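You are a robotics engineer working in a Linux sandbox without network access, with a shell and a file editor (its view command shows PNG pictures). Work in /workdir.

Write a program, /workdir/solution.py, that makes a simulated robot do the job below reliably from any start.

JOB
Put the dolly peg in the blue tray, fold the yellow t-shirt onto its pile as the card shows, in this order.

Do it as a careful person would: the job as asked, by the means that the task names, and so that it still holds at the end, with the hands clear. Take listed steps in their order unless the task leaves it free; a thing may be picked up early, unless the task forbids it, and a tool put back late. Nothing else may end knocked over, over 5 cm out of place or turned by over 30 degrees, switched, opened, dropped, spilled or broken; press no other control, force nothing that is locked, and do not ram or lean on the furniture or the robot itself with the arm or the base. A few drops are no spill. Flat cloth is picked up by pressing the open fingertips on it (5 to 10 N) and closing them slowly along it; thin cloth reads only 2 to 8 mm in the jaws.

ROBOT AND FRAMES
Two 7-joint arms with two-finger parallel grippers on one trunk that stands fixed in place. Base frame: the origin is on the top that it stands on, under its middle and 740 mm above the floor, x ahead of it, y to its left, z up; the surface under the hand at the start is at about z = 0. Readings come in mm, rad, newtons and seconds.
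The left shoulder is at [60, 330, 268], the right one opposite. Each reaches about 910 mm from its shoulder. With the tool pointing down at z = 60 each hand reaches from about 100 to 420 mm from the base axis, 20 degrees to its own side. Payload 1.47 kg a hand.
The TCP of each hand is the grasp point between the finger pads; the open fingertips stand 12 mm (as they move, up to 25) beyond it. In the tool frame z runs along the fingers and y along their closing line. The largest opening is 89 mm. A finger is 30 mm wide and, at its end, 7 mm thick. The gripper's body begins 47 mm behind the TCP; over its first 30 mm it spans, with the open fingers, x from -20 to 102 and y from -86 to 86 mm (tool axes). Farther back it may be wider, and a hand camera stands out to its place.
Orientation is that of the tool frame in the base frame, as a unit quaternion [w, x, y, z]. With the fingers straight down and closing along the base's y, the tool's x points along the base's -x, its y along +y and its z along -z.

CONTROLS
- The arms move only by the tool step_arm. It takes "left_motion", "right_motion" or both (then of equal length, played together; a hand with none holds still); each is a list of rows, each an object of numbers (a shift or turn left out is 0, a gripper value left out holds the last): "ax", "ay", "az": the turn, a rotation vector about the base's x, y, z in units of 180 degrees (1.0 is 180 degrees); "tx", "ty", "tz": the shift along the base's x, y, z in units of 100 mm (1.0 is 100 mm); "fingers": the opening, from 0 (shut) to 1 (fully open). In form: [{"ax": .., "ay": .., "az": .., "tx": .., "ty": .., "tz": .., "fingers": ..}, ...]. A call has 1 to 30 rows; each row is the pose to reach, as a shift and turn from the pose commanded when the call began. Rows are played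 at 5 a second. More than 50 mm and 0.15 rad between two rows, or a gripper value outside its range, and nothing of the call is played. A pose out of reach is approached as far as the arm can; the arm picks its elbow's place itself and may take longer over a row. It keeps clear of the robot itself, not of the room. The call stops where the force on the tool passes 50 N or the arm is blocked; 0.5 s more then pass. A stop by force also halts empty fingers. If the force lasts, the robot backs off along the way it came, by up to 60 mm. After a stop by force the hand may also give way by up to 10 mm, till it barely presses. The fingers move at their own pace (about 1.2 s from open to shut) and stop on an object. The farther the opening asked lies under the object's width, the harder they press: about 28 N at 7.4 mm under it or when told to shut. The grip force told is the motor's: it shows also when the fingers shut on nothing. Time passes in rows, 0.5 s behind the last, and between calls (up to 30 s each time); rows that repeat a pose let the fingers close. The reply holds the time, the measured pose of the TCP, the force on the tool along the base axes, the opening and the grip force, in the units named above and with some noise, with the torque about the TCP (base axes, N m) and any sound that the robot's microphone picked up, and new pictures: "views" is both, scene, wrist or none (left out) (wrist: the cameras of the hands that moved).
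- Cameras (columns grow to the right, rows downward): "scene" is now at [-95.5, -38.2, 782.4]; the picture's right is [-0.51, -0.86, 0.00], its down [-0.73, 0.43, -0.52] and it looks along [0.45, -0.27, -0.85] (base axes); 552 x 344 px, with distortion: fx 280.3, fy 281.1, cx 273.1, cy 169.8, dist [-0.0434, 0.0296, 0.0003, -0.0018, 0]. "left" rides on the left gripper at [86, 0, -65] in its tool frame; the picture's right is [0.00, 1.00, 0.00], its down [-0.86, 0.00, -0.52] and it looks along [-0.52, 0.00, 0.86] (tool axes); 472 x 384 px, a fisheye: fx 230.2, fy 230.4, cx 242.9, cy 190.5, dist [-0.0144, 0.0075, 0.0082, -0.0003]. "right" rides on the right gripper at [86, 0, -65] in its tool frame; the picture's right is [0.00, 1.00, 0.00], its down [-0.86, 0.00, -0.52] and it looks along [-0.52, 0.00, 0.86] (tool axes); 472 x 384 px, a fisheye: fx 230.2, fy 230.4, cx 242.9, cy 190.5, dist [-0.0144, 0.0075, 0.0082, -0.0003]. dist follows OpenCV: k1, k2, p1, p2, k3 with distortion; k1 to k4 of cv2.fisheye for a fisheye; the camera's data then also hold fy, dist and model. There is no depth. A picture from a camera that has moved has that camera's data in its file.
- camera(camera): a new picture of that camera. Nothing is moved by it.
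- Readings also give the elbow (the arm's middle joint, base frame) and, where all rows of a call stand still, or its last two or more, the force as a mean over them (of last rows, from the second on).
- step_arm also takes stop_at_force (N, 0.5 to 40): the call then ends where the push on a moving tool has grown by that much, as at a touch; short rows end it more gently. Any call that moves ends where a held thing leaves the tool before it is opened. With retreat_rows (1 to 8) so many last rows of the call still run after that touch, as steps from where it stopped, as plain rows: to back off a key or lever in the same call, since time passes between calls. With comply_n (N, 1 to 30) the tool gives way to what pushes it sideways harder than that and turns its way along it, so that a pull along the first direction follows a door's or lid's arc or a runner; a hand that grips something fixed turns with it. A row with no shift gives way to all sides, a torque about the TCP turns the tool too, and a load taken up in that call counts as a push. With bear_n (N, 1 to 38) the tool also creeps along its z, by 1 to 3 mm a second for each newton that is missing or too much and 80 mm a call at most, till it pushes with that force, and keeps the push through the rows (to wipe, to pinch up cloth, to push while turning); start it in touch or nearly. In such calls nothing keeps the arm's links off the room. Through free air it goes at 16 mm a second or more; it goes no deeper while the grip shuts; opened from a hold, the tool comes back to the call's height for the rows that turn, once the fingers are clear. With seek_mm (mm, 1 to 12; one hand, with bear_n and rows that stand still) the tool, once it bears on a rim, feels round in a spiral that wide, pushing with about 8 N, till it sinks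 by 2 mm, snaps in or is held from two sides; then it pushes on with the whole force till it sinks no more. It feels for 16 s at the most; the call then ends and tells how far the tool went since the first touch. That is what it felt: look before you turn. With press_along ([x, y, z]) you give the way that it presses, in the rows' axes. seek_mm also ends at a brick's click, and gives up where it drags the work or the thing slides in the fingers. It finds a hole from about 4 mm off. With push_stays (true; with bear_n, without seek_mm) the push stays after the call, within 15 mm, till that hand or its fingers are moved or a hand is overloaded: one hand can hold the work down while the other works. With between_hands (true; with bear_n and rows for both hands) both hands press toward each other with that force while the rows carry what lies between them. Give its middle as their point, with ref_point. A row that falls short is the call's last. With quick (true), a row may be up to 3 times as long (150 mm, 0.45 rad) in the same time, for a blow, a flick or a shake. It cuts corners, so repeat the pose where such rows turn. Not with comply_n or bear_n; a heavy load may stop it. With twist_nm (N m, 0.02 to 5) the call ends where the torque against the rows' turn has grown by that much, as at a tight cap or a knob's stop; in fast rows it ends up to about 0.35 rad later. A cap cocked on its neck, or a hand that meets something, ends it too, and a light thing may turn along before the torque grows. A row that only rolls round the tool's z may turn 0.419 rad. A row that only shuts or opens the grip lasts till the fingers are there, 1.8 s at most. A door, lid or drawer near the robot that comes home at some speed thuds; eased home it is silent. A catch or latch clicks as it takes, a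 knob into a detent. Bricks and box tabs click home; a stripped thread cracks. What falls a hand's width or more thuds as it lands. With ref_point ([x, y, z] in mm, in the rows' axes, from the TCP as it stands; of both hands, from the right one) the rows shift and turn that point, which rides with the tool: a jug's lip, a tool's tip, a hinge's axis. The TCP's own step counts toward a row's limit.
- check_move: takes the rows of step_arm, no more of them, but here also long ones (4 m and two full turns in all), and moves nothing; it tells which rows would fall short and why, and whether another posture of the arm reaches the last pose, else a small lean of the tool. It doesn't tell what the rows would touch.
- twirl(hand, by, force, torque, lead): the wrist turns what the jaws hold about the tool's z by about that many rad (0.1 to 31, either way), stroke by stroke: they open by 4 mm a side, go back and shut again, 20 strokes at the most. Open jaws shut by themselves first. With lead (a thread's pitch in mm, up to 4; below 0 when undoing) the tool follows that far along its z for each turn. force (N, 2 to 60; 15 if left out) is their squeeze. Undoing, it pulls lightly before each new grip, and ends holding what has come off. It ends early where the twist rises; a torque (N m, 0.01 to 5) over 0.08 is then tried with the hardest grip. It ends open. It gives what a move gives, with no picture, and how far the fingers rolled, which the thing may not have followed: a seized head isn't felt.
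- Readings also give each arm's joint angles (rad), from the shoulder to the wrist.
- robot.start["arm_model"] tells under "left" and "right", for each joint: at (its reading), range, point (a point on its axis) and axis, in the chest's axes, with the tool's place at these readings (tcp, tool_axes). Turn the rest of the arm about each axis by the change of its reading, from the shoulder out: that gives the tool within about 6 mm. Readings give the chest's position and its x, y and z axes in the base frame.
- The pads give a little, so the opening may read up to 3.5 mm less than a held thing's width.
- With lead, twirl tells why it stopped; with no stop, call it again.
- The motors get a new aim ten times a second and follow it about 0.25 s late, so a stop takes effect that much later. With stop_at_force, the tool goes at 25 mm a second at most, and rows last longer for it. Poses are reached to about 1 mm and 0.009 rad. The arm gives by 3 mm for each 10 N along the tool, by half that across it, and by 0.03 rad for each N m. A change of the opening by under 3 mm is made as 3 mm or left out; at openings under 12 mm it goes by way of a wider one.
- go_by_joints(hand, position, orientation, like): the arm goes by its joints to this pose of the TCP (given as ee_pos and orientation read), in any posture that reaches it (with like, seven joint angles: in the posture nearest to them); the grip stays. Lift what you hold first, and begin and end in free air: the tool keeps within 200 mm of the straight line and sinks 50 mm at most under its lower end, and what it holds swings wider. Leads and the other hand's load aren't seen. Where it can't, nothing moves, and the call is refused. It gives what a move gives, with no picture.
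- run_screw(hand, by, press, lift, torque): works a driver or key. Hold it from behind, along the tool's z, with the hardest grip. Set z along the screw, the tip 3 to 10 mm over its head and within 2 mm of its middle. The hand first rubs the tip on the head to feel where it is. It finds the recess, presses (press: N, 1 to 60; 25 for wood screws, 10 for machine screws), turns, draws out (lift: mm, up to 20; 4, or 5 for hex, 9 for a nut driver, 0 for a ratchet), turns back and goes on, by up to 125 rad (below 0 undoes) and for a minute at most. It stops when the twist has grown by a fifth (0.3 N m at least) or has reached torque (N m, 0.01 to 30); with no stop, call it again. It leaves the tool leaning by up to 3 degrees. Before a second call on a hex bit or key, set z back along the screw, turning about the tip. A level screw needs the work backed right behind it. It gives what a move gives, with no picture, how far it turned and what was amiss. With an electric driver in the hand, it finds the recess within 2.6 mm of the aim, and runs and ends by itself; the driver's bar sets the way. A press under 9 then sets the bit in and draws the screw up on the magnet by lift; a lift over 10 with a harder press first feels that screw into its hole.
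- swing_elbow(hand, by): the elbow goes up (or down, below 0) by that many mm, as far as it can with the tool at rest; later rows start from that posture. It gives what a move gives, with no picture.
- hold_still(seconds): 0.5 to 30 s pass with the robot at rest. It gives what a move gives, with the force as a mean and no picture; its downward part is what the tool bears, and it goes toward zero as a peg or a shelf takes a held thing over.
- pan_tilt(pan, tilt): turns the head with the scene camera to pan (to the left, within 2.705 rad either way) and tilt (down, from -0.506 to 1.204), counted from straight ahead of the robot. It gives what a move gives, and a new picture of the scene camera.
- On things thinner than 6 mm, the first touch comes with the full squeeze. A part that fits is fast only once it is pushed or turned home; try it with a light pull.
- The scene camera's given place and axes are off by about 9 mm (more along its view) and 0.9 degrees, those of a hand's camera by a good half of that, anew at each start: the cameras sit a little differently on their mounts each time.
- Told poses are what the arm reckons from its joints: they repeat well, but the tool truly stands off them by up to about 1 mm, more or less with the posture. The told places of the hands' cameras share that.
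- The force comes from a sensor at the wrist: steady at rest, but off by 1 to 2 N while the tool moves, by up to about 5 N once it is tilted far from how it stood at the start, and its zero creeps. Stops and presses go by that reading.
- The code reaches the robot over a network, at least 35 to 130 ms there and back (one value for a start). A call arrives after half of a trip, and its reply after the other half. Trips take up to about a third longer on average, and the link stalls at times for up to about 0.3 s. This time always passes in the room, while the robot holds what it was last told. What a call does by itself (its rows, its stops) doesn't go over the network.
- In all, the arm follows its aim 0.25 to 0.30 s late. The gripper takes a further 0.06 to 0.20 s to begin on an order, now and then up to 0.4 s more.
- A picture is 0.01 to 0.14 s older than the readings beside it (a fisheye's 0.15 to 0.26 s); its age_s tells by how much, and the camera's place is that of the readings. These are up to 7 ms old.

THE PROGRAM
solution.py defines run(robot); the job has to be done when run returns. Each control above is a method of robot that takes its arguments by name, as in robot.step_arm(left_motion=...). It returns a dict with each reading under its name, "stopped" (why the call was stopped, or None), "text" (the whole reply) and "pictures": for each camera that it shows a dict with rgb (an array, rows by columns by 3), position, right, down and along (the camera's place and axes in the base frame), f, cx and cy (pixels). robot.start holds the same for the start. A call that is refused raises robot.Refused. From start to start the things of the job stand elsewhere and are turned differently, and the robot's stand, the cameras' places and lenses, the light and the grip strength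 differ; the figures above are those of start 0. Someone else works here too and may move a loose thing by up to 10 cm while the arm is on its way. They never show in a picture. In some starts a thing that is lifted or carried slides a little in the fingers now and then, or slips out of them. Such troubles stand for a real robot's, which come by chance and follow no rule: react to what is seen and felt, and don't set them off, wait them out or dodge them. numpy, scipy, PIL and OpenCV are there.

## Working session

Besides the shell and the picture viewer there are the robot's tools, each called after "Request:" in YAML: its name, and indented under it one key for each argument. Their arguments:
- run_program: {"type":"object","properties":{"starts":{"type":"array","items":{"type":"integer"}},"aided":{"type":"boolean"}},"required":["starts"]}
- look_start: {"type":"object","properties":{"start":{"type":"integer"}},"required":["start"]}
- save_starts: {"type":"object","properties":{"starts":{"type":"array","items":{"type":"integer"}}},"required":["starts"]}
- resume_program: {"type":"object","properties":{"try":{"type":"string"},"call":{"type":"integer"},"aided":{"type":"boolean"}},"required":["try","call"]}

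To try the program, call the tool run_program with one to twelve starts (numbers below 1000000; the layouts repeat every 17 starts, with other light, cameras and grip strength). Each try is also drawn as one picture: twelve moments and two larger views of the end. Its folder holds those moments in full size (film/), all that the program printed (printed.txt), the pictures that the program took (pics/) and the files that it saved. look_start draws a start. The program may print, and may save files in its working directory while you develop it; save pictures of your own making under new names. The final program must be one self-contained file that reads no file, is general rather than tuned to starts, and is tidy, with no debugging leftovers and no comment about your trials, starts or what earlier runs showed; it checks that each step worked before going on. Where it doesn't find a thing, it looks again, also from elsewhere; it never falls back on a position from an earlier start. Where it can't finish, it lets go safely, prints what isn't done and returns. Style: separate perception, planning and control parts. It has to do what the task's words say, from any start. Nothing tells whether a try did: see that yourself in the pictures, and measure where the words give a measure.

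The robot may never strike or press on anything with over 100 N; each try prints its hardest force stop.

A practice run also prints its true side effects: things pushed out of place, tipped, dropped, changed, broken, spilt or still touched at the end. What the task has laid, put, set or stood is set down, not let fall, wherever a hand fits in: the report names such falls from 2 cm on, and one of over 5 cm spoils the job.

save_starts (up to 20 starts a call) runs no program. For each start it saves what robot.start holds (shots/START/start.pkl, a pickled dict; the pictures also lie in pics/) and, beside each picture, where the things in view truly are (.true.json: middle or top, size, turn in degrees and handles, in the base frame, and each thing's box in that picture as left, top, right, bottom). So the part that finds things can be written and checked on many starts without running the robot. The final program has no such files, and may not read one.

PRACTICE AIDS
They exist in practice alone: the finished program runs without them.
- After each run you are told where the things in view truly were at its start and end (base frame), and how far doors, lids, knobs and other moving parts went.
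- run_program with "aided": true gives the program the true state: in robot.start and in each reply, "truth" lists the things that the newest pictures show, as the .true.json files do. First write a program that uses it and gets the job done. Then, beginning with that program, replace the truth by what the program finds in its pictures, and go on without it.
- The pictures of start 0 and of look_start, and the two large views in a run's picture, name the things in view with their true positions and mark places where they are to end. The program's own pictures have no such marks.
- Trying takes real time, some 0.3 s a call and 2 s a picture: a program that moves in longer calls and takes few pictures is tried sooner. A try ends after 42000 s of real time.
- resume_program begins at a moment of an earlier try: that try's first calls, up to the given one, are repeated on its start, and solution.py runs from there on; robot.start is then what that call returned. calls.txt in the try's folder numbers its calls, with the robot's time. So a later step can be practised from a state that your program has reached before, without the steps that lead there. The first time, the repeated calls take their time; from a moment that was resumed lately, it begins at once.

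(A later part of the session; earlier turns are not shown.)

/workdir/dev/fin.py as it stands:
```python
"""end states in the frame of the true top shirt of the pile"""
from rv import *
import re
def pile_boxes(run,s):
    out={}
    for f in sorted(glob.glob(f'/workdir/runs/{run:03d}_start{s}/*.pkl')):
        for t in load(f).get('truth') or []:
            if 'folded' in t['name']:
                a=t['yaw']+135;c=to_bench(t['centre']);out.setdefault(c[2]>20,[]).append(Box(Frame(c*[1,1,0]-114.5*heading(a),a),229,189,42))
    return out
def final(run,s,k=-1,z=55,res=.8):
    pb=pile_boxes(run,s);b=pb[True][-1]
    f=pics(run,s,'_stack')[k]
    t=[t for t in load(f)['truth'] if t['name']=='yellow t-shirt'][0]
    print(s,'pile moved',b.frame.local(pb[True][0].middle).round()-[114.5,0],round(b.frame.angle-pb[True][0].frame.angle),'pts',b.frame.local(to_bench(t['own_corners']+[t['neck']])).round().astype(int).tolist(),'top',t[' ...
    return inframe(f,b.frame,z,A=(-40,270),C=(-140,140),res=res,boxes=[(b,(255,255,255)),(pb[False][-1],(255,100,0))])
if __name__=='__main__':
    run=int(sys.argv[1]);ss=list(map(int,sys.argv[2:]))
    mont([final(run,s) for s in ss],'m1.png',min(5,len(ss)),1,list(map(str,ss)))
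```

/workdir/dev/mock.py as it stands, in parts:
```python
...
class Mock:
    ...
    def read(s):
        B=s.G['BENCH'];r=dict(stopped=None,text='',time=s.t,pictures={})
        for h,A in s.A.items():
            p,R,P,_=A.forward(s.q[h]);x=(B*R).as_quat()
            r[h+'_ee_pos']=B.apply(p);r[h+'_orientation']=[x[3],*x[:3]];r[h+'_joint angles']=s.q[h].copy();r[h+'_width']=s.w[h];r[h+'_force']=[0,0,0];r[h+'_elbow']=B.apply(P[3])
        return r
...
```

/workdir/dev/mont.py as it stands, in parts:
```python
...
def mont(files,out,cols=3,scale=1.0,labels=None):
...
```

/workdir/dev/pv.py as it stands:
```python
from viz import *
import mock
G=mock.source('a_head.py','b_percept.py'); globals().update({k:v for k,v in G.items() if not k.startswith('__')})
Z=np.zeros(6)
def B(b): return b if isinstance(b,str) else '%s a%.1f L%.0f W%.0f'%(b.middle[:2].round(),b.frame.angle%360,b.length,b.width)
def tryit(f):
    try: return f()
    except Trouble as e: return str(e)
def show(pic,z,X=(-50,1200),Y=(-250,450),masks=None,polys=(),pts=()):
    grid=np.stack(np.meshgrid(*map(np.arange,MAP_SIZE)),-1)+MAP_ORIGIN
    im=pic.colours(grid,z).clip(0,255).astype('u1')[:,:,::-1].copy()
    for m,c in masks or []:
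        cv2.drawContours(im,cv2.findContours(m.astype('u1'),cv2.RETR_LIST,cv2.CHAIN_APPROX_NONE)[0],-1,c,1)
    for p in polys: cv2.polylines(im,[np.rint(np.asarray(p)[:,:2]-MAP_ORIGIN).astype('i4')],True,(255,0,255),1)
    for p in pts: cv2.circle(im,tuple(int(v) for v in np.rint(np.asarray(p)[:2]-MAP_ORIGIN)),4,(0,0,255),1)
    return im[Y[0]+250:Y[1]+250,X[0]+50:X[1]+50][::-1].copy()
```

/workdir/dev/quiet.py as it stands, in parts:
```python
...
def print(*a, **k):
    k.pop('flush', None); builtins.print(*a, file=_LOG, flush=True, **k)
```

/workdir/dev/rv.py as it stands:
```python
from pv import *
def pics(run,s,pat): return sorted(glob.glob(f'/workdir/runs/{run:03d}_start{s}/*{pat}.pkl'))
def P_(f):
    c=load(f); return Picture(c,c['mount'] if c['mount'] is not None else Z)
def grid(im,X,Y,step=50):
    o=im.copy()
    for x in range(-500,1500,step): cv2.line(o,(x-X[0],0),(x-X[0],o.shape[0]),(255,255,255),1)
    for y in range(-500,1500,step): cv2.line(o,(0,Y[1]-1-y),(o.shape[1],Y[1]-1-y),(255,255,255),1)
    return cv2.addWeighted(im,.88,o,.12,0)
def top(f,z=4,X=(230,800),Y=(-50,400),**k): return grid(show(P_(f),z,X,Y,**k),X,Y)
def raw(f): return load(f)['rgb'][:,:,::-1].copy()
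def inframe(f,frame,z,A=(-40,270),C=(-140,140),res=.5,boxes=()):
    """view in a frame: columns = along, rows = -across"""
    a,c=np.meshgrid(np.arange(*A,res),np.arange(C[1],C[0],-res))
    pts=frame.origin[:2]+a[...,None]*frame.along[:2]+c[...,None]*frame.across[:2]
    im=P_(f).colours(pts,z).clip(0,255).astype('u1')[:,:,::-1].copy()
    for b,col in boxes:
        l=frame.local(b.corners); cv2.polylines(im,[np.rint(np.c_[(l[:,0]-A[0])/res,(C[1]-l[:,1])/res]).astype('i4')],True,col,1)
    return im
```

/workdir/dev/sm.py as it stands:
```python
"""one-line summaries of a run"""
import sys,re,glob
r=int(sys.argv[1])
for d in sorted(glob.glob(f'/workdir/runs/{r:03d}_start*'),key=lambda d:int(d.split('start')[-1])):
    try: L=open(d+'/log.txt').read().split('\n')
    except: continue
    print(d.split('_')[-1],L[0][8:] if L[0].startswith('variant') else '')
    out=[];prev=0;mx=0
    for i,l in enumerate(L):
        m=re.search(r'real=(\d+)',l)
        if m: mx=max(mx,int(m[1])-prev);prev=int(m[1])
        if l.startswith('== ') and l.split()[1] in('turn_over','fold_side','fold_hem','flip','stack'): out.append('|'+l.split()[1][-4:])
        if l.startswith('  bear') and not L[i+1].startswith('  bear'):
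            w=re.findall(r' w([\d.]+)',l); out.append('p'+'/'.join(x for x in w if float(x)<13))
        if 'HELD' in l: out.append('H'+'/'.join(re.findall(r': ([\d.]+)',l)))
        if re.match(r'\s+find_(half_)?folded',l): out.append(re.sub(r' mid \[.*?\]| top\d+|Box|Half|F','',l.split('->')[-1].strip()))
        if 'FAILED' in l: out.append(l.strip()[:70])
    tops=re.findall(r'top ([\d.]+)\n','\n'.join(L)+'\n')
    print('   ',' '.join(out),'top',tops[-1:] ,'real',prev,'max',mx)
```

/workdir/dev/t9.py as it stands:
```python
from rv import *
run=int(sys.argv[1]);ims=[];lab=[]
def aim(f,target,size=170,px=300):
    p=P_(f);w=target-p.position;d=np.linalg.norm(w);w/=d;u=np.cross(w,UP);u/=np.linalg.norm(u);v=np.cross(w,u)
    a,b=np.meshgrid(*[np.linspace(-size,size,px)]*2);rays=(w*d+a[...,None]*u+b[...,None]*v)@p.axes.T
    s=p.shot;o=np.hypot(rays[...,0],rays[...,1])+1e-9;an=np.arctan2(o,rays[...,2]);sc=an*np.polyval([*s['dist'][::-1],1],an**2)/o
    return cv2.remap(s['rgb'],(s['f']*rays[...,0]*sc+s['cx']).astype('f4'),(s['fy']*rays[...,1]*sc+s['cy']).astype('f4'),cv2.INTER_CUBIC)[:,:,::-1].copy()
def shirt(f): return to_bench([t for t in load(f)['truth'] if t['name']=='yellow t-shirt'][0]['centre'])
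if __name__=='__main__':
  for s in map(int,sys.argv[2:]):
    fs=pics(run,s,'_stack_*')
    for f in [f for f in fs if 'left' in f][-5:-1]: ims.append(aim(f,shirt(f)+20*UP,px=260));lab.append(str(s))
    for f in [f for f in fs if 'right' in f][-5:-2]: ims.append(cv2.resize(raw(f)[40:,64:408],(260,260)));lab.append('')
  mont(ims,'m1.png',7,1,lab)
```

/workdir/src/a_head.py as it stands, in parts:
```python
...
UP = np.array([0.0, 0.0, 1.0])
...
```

View /workdir/dev/m1.png

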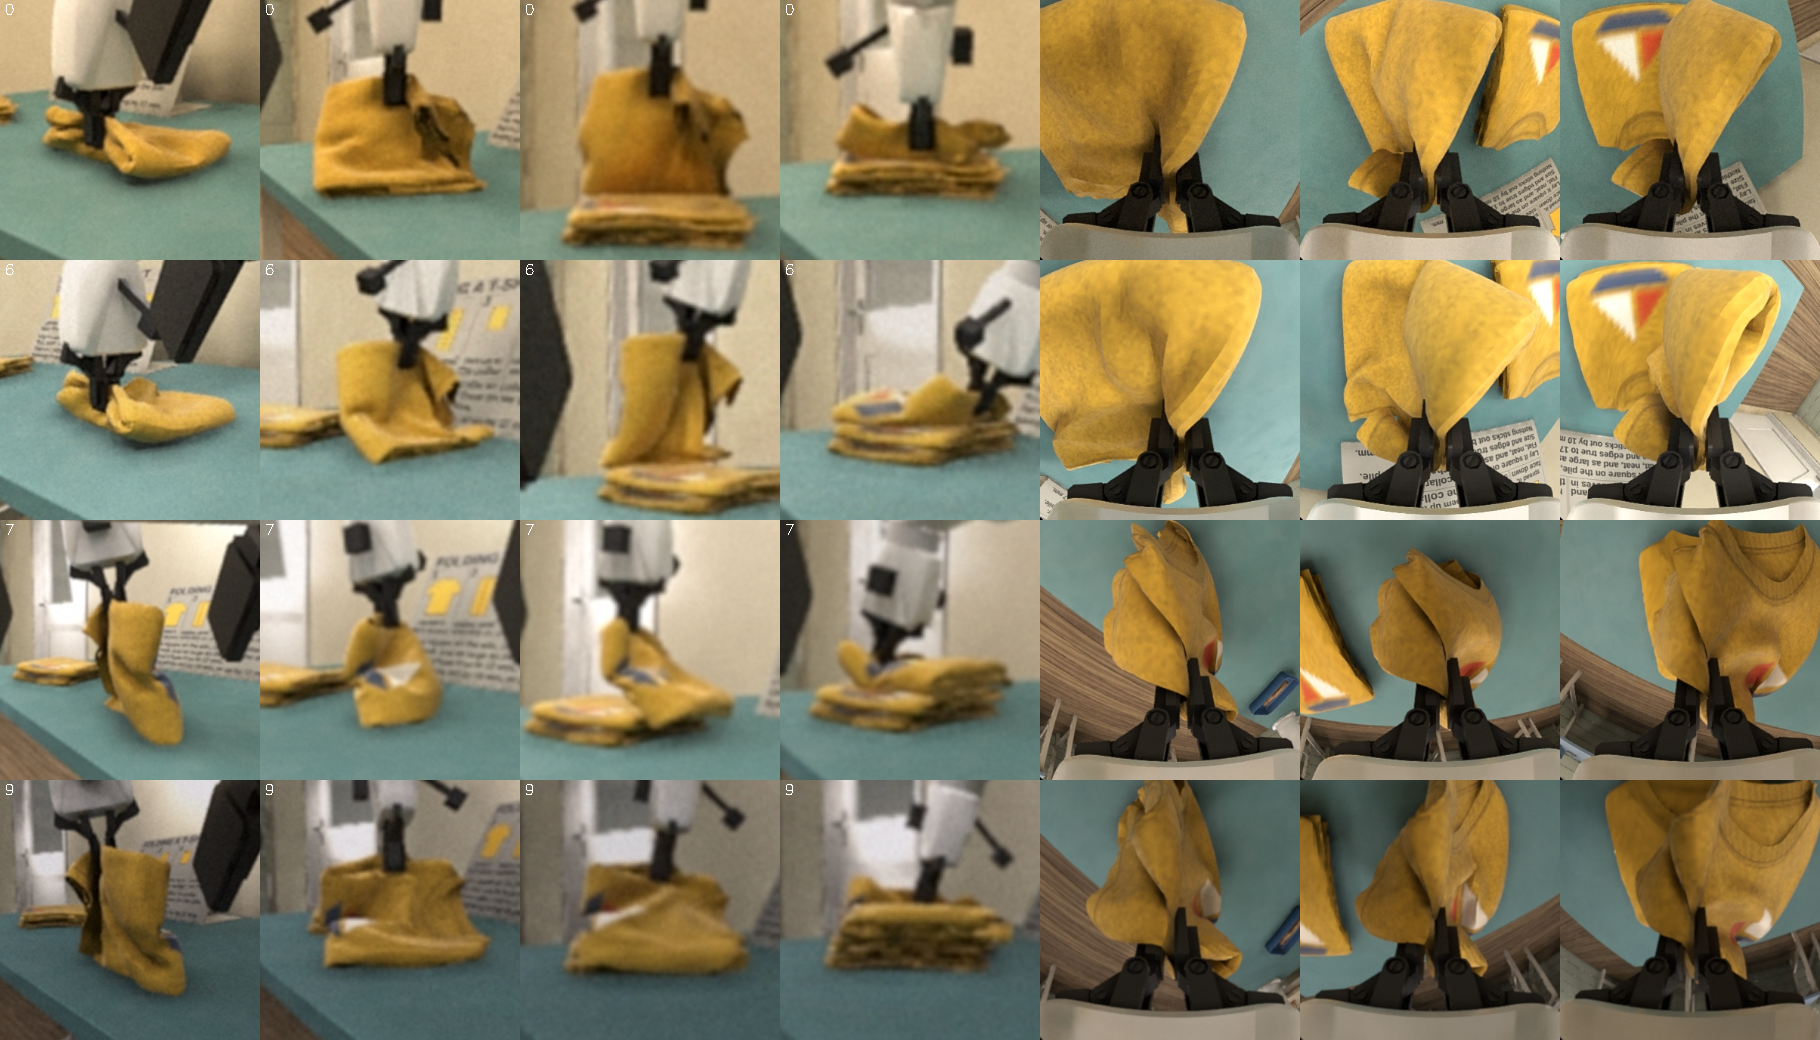

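```bash
cd /workdir/dev; grep -n "def plan_stack" -A32 ../runs/012_start0/solution.py;  grep -n "def plan_stack" -A32 ../runs/011_start0/solution.py | head -50
```

```text
(no output)
```

```bash
cd /workdir/dev; grep -n "^def plan_" ../runs/012_start0/solution.py ../runs/011_start*/solution.py | head -20; awk '/^def plan_(stack|carry|place|lay|pile)/,/^# =====/' ../runs/012_start0/solution.py | head -60
```

```text
../runs/012_start0/solution.py:450:def plan_workspace(tray):
../runs/012_start0/solution.py:468:def plan_turn_over(shirt, goal, half):
../runs/012_start0/solution.py:492:def plan_side(shirt, width):
../runs/012_start0/solution.py:518:def plan_hem_lift(strip, shoulders):
../runs/012_start0/solution.py:528:def plan_hem_lay(strip, shoulders, collar, length):
../runs/012_start0/solution.py:538:def plan_carry(packet, pile, shoulder):
../runs/011_start0/solution.py:448:def plan_workspace(tray):
../runs/011_start0/solution.py:466:def plan_turn_over(shirt, goal, half):
../runs/011_start0/solution.py:490:def plan_side(shirt, width):
../runs/011_start0/solution.py:517:def plan_hem_lift(strip, shoulders):
../runs/011_start0/solution.py:527:def plan_hem_lay(strip, shoulders, collar, length):
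../runs/011_start0/solution.py:537:def plan_carry(packet, pile, shoulder, slant):
../runs/011_start1/solution.py:448:def plan_workspace(tray):
../runs/011_start1/solution.py:466:def plan_turn_over(shirt, goal, half):
../runs/011_start1/solution.py:490:def plan_side(shirt, width):
../runs/011_start1/solution.py:517:def plan_hem_lift(strip, shoulders):
../runs/011_start1/solution.py:527:def plan_hem_lay(strip, shoulders, collar, length):
../runs/011_start1/solution.py:537:def plan_carry(packet, pile, shoulder, slant):
../runs/011_start2/solution.py:448:def plan_workspace(tray):
../runs/011_start2/solution.py:466:def plan_turn_over(shirt, goal, half):
def plan_carry(packet, pile, shoulder):
    """Rolls the packet over by its folded edge, takes it to the pile and draws it onto it from the collar end.

    Drawn along behind the hand, its sides droop toward its underside, and so it spreads when it is laid.
    """
    frame = packet.frame
    drop = packet.length - 25
    last = nearest_turn(pile.frame.angle + 180, 90)

    skew = max(0.0, bearing(frame.point(14) - shoulder) + ROLL_MARGIN - frame.angle - 90)

    def held(tip, way, pitch):
        return Pose(tip, way + 90 + skew * pitch / P.pitch, pitch * heading(way))

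    grip = edge_grip(frame.point(0), -frame.along, P.gd, frame.angle + 90 + skew).moved(3 * UP)
    end = packet.length
    roll = [held(frame.point(ahead, 0, height), frame.angle, pitch)
            for ahead, height, pitch in ((60, 115, 0), (135, P.roll - 5, -10), (end + 25, P.roll, -0.8 * P.pitch),
                                         (end + 115, 150, -P.pitch), (end + P.drag, 125, -P.pitch))]

    def over_pile(past_collar, height, pitch):
        return held(pile.frame.point(pile.length - past_collar, 0, pile.top + height), last, pitch)

    ready = over_pile(-30, drop + 15, -P.pitch)
    swing = [held(roll[-1].tip + (ready.tip - roll[-1].tip) * [ahead, ahead, up], frame.angle + turn * (last - frame.angle), -P.pitch)
             for ahead, up, turn in ((0.15, 0.6, 0.15), (0.35, 1, 0.5), (0.7, 1, 0.85), (1, 1, 1))]
    lay = [over_pile(*point) for point in ((-30, drop - 30, -P.pitch), (15, drop - 35, -P.pitch), (drop - 60, 45, -P.pitch),
                                           (pile.length - 20, 18, -0.7 * P.pitch))]
    legs = [{'right': leg} for leg in (roll[:3], roll[3:], swing, lay[:2], lay[2:])]
    return Stroke({'right': grip}, legs, {'right': sweep_off(lay[-1], -pile.frame.along, 30, 30)}, {'right': 3.5}, frame.along)


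# ================================================================ control
```

```bash
cd /workdir/dev; python3 fin.py 12 0 3 4 6 7 8 13 | cut -c1-150; cp m1.png m2.png; python3 fin.py 14 0 1 3 5 6 | cut -c1-150; cp m1.png m3.png;  python3 fin.py 18 0 1 2 3 4 5 6 10 7 9 12 13 | cut -c1-150; python3 - <<'E'
import cv2,numpy as np
a=[cv2.imread(f) for f in ('m2.png','m3.png','m1.png')]
print([x.shape for x in a])
o=np.vstack(a); cv2.imwrite('m1.png',cv2.resize(o,None,fx=.75,fy=.75,interpolation=cv2.INTER_AREA))
E
```

```text
0 pile moved [ 0.5 -0. ] 0 pts [[171, 109], [230, -5], [65, 87], [114, -33], [201, 30]] top 88.0 mid [85. 23.]
3 pile moved [ 0.5 -0. ] 0 pts [[192, 113], [232, -26], [93, 65], [124, -48], [211, -4]] top 90.0 mid [96. 12.]
4 pile moved [-0.5  0. ] 0 pts [[199, 104], [238, 6], [116, 68], [135, -40], [210, 46]] top 91.0 mid [106.  14.]
6 pile moved [-0.5 -0. ] 0 pts [[180, 50], [235, -29], [70, 63], [116, -35], [188, 22]] top 98.0 mid [82. 12.]
7 pile moved [0.5 0. ] 0 pts [[193, 105], [245, -20], [104, 55], [124, -60], [219, 5]] top 87.0 mid [102.   7.]
8 pile moved [ 0.5 -0. ] 0 pts [[207, 92], [193, -56], [85, 78], [137, -33], [212, 23]] top 95.0 mid [101.  16.]
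13 pile moved [ 0.5 -0. ] 0 pts [[228, 51], [229, -42], [81, 55], [89, -72], [193, -26]] top 88.0 mid [92.  0.]
0 pile moved [ -0.5 -34. ] -16 pts [[168, 45], [143, -148], [142, -141], [63, -188], [151, -133]] top 86.0 mid [ 92. -89.]
1 pile moved [  0.5 -13. ] -5 pts [[187, 29], [204, -52], [142, -141], [68, -158], [174, -161]] top 79.0 mid [100. -75.]
3 pile moved [ 0.5 -0. ] 0 pts [[190, 42], [188, -46], [142, -108], [64, -144], [146, -109]] top 77.0 mid [ 99. -46.]
5 pile moved [ 1.5 -6. ] -1 pts [[183, 58], [209, -30], [153, -116], [74, -146], [162, -115]] top 81.0 mid [113. -48.]
6 pile moved [-0.5 -9. ] -2 pts [[194, 38], [213, -36], [169, -122], [87, -152], [183, -132]] top 81.0 mid [119. -60.]
0 pile moved [ 0.5 -0. ] 0 pts [[185, 71], [216, -67], [102, 20], [119, -80], [194, -5]] top 121.0 mid [102. -25.]
1 pile moved [-0.5  0. ] 0 pts [[186, 76], [199, -67], [109, 28], [135, -61], [205, 1]] top 132.0 mid [107. -15.]
2 pile moved [ 0.5 -0. ] 0 pts [[198, 28], [214, -65], [106, 35], [125, -65], [209, -12]] top 92.0 mid [105. -19.]
3 pile moved [ 0.5 -0. ] 0 pts [[196, 97], [205, -96], [128, 15], [132, -72], [206, -3]] top 106.0 mid [114. -14.]
4 pile moved [-0.5  0. ] 0 pts [[194, 32], [202, -102], [117, -11], [134, -110], [211, -40]] top 85.0 mid [103. -51.]
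5 pile moved [0.5 0. ] 0 pts [[204, 68], [198, -103], [131, 10], [176, 63], [208, 12]] top 112.0 mid [108.  -8.]
6 pile moved [-0.5 -0. ] 0 pts [[213, 58], [214, -91], [114, 18], [125, -71], [196, 2]] top 89.0 mid [103. -20.]
10 pile moved [ 0.5 -0. ] 0 pts [[159, 111], [196, -42], [109, 33], [124, -77], [190, 5]] top 117.0 mid [103. -19.]
7 pile moved [0.5 0. ] 0 pts [[232, 93], [221, -99], [96, 95], [137, -14], [205, 59]] top 85.0 mid [108.  36.]
9 pile moved [-0.5 -5. ] 1 pts [[203, 75], [188, -96], [169, -128], [161, -43], [228, 14]] top 93.0 mid [123. -12.]
12 pile moved [-0.5  0. ] 0 pts [[181, 81], [210, -32], [116, -94], [128, -40], [208, 14]] top 77.0 mid [102.  12.]
13 pile moved [ 0.5 -0. ] 0 pts [[195, 61], [200, -100], [110, 87], [130, -31], [207, 42]] top 80.0 mid [100.  31.]
[(700, 1940, 3), (350, 1940, 3), (1050, 1940, 3)]
```

View /workdir/dev/m1.png

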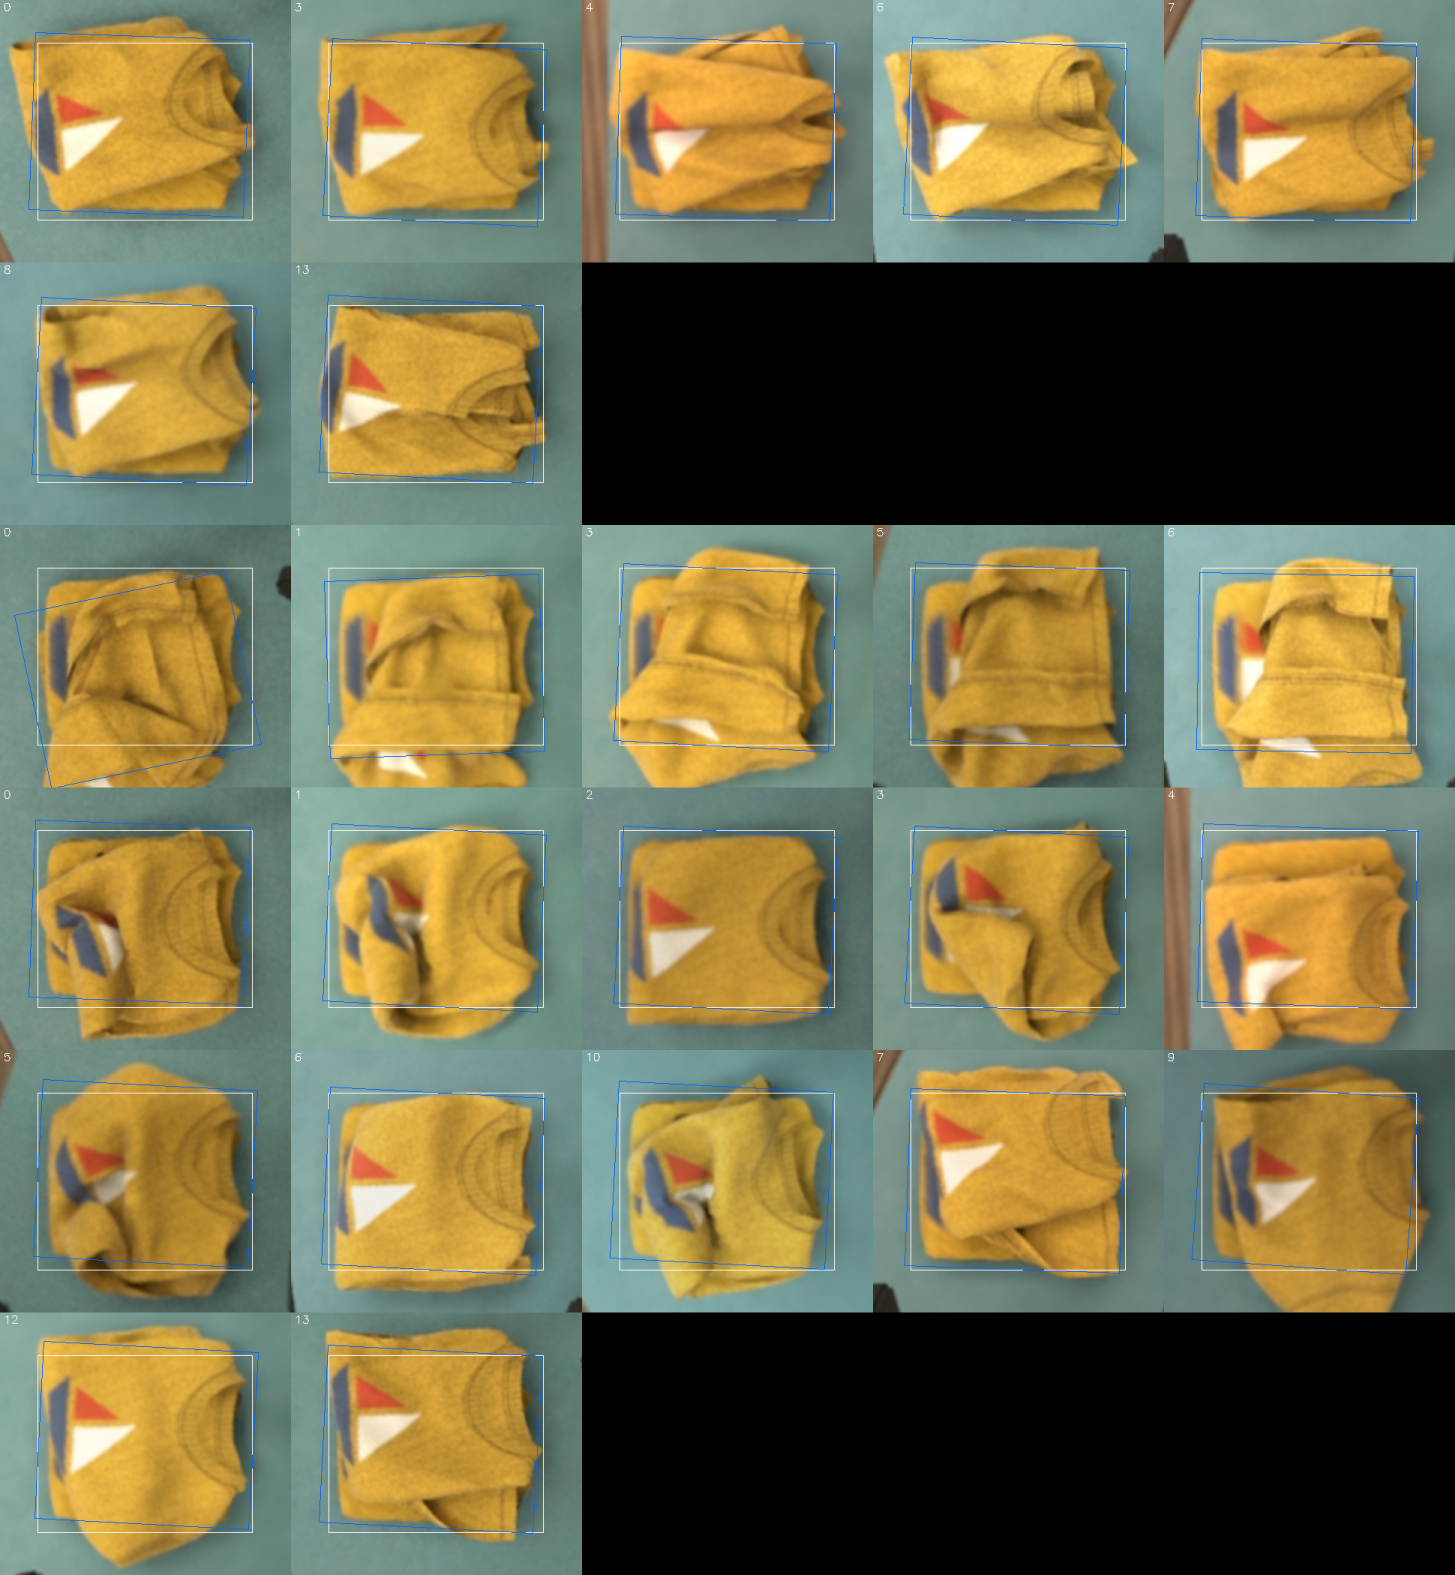

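```bash
cd /workdir/dev; python3 sm.py 17 | cut -c1-400 | grep -A1 two; ls ../runs/017_start6/*.pkl | xargs -n1 basename | tr '\n' ' '; cat old017/c_plan.py | sed -n '/^def plan_flip/,$p'; python3 - <<'E'
from rv import *
from t9 import aim, shirt
import fin
ims=[];lab=[]
for s in (6,9,12,13):
    fs=pics(17,s,'_stack')
    f=fs[-2]; c=shirt(f)
    ims.append(cv2.resize(top(f,10,(int(c[0])-150,int(c[0])+150),(int(c[1])-150,int(c[1])+150)),(300,300)));lab.append(str(s))
    for f in pics(17,s,'_stack_left')[-5:-1]: ims.append(aim(f,shirt(f)+20*UP,px=300));lab.append('')
    ims.append(cv2.resize(fin.final(17,s),(300,300)));lab.append('')
mont(ims,'m1.png',6,1,lab)
E
```

```text
start6 6 {'mode': 'two', 'cl': 30, 'reach': 785, 'cw': 3}
    |over p p p11.1 p4.1/3.7 H4.1/3.7 |side ((267,80 a-16.2) corner [ -9. 242.] tip [320. 346.]) p p p12.6/12.9 p3.0/1.9 H2.2/1.9 |_hem ((293,176 a-15.4) L436 W179) p p p p p10.7/12.6 p5.2/6.3 H4.8/5.9 |flip p p p p p p7.0/7.0 H6.3/6.7 |tack ((527,245 a246.6) L213 W203) p p p p p p p7.0 H6.7 top ['84.0'] real 4518 max 434
--
start9 9 {'mode': 'two', 'cl': 30, 'reach': 785, 'fu': 90, 'se': 2.5, 'cw': 6}
    |over p p p12.8 p4.0/4.0 H4.0/3.6 |side ((265,78 a-15.8) corner [ -9. 243.] tip [323. 346.]) p p p p2.9/3.2 H2.9/2.0 |_hem ((291,172 a-13.8) L438 W178) p p p p p12.8 p6.5/4.3 H5.9/4.0 |flip p p p p p p p6.8/7.6 H6.5/6.5 |tack ((569,223 a224.1) L193 W203) p p p p p p p7.9 H6.8 top ['94.0'] real 4480 max 465
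--
start12 12 {'mode': 'two', 'cl': 30, 'reach': 785, 'fu': 45, 'fg': 34, 'cw': 4}
    |over p p p10.3 p4.1/3.6 H3.6/3.6 |side ((264,73 a-15.3) corner [-12. 239.] tip [320. 347.]) p p p12.5/12.5 p4.1/3.6 H2.4/1.9 |_hem ((288,169 a-13.9) L437 W179) p p p p p12.5/10.8 p6.0/4.3 H4.8/4.3 |flip p p p p p p11.5/11.5 p4.1/4.3 H4.1/3.6 |tack ((565,223 a227.6) L203 W211) p p p p p p4.8 H3.1 top ['84.0'] real 4595 max 460
start13 13 {'mode': 'two', 'cl': 26, 'reach': 785, 'fu': 90, 'fg': 48, 'gg': 48}
    |over p p p10.9 p4.3/4.3 H4.3/4.3 |side ((263,82 a-16.1) corner [ -6. 245.] tip [325. 347.]) p p p p3.5/2.0 H3.1/2.0 |_hem ((292,176 a-14.6) L439 W180) p p p p p12.1/12.5 p5.5/3.9 H5.5/3.9 |flip p p p p p p7.0/7.4 H6.2/6.6 |tack ((566,224 a236.1) L202 W192) p p p p p p p9.8 H8.2 top ['81.0'] real 4580 max 454
01_calibrate.pkl 02_calibrate.pkl 03_calibrate.pkl 04_calibrate.pkl 05_calibrate.pkl 06_stow_peg.pkl 07_stow_peg.pkl 08_stow_peg.pkl 09_stow_peg.pkl 10_stow_peg.pkl 11_stow_peg.pkl 12_stow_peg.pkl 13_stow_peg.pkl 14_turn_over.pkl 15_fold_side.pkl 16_fold_hem.pkl 17_flip.pkl 18_flip_right.pkl 19_flip_left.pkl 20_flip_right.pkl 21_flip_left.pkl 22_flip_right.pkl 23_flip_left.pkl 24_flip_right.pkl 25_flip_left.pkl 26_flip_right.pkl 27_flip_left.pkl 28_flip_right.pkl 29_flip_left.pkl 30_stack.pkl 31_stack.pkl 32_stack.pkl 33_stack.pkl 34_stack_right.pkl 35_stack_left.pkl 36_stack_right.pkl 37_stack_left.pkl 38_stack_right.pkl 39_stack_left.pkl 40_stack_right.pkl 41_stack_left.pkl 42_stack_right.pkl 43_stack_left.pkl 44_stack_right.pkl 45_stack_left.pkl 46_stack_right.pkl 47_stack_left.pkl 48_stack.pkl def plan_flip(packet, goal, shoulders):
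    """Lifts the packet by the corners of its open end, turns it as it hangs and lays it down on its other face."""
    frame = packet.frame
    end = Frame(frame.point(packet.ends[0]), frame.angle)
    last = Frame(goal.frame.point(packet.ends[0]), goal.frame.angle - 180)
    hanging = packet.ends[0] - P.fg + 35

    def both(way):
        return {hand: [corner_pose(axes, packet.width / 2 - P.fi, shoulders, hand, ahead, height) for axes, ahead, height in way] for hand in HANDS}

    side = end.point(-24, packet.sides[1])
    grips = {'right': scoop(end.point(0, packet.sides[0] + P.fi), end.along, P.fg, both([(end, -15, 0)])['right'][0].yaw),
             'left': scoop(side, end.across, P.fg, min(end.angle + 360, bearing(side - shoulders['left']) + 360 - ROLL_MARGIN))}
    midway = Frame((end.point(-110) + last.point(P.fd)) / 2, (end.angle + last.angle) / 2)
    lift = both([(end, -50, 100), (end, -90, 170), (end, -110, hanging)])
    lift['left'][0] = replace(lift['left'][0], yaw=(lift['left'][0].yaw + grips['left'].yaw) / 2)
    turn = both([(midway, 0, hanging + 5), (last, P.fd + 10, hanging)])
    lay = both([(last, ahead, height) for ahead, height in ((P.fd - 20, hanging - 50), (150, 105), (85, 58), (45, P.fz + 8), (20, P.fz))])
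    lay['left'] = [replace(pose, yaw=pose.yaw + (last.angle + 270 - P.fu - pose.yaw) * part * bool(P.fu)) for pose, part in zip(lay['left'], (0.1, 0.4, 0.7, 0.9, 1))]
    release = {'right': sweep_off(lay['right'][-1], -last.along, P.fs, 36), 'left': sweep_off(lay['left'][-1], heading(last.angle + 180 - P.fu), P.fs, 36)}
    return Stroke(grips, [lift, turn, lay], release, dict.fromkeys(HANDS, 2.5), -end.along)


def plan_drag(packet, pile):
    """Takes the packet by the middle of one edge and draws it, nearly flat, along the bench and up onto the pile.

    It follows the hand like a trailer, about a point a little behind its middle, so the way is planned for that point.
    """
    first, last = (nearest_turn(box.frame.angle + 90, 0) for box in (packet, pile))
    half, behind = packet.width / 2, 85
    grip = scoop(packet.middle + half * heading(first), heading(first), P.gg, first + 270)
    ends = [packet.middle - behind * heading(first), pile.middle - behind * heading(last)]
    span = np.linalg.norm(ends[1] - ends[0])
    axle = CubicHermiteSpline([0, 1], ends, [span * heading(first), 1.25 * span * heading(last)])
    way = []
    for part in np.linspace(0, 1, 15)[1:]:
        angle = bearing(axle(part, 1))
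        way.append(Pose(axle(part) + (behind + half - P.go) * heading(angle), angle + 270, P.gp * heading(angle)))
    covered = np.cumsum([0] + [np.linalg.norm(after.tip - before.tip) for before, after in zip(way, way[1:])])
    fronts = [pose.tip + np.outer([-1, 0, 1], 105 * heading(pose.yaw)) for pose in way]
    meets = covered[np.argmax([pile.distance(front).min() < 25 for front in fronts])]
    heights = np.interp(covered, [meets - 80, meets, min(meets + 110, covered[-1] - 70), covered[-1]], [P.gt, pile.top + P.gc, pile.top + P.gc, pile.top + P.ge])
    way = [pose.moved(height * UP) for pose, height in zip(way, heights)]
    cuts = np.searchsorted(covered, [meets - 80, meets + 10, meets + 100])
    legs = [{'right': list(leg)} for leg in np.split(np.array(way), cuts) if len(leg)]
    return Stroke({'right': grip}, legs, {'right': sweep_off(way[-1], heading(last), P.gs, 32)}, {'right': 2.9}, -heading(first))Traceback (most recent call last):
  File "<stdin>", line 2, in <module>
  File "/workdir/dev/t9.py", line 2, in <module>
    run=int(sys.argv[1]);ims=[];lab=[]
            ~~~~~~~~^^^
IndexError: list index out of range
```

```bash
cd /workdir/dev; python3 - <<'E'
s=open('t9.py').read()
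s=s.replace("run=int(sys.argv[1]);ims=[];lab=[]\n","").replace("if __name__=='__main__':\n","if __name__=='__main__':\n  run=int(sys.argv[1]);ims=[];lab=[]\n")
open('t9.py','w').write(s)
E
python3 - <<'E'
from rv import *
from t9 import aim, shirt
import fin
ims=[];lab=[]
for s in (6,9,12,13):
    fs=pics(17,s,'_stack')
    f=fs[-2]; c=shirt(f)
    ims.append(cv2.resize(top(f,10,(int(c[0])-150,int(c[0])+150),(int(c[1])-150,int(c[1])+150)),(300,300)));lab.append(str(s))
    for f in pics(17,s,'_stack_left')[-5:-1]: ims.append(aim(f,shirt(f)+20*UP,px=300));lab.append('')
    ims.append(cv2.resize(fin.final(17,s),(300,300)));lab.append('')
mont(ims,'m1.png',6,1,lab)
E
```

```text
6 pile moved [  3.5 -26. ] 7 pts [[230, 52], [205, -29], [106, -2], [128, -48], [217, 17]] top 84.0 mid [127.  -5.]
9 pile moved [ -1.5 -30. ] -10 pts [[166, 36], [185, -47], [54, -2], [99, -53], [175, 22]] top 94.0 mid [ 87. -17.]
12 pile moved [ -12.5 -104. ] 33 pts [[225, -48], [188, -176], [171, -117], [82, -88], [170, -22]] top 84.0 mid [ 124. -110.]
13 pile moved [ -1.5 -63. ] -25 pts [[145, -4], [175, -60], [40, -38], [90, -93], [153, -17]] top 81.0 mid [ 69. -53.]
```

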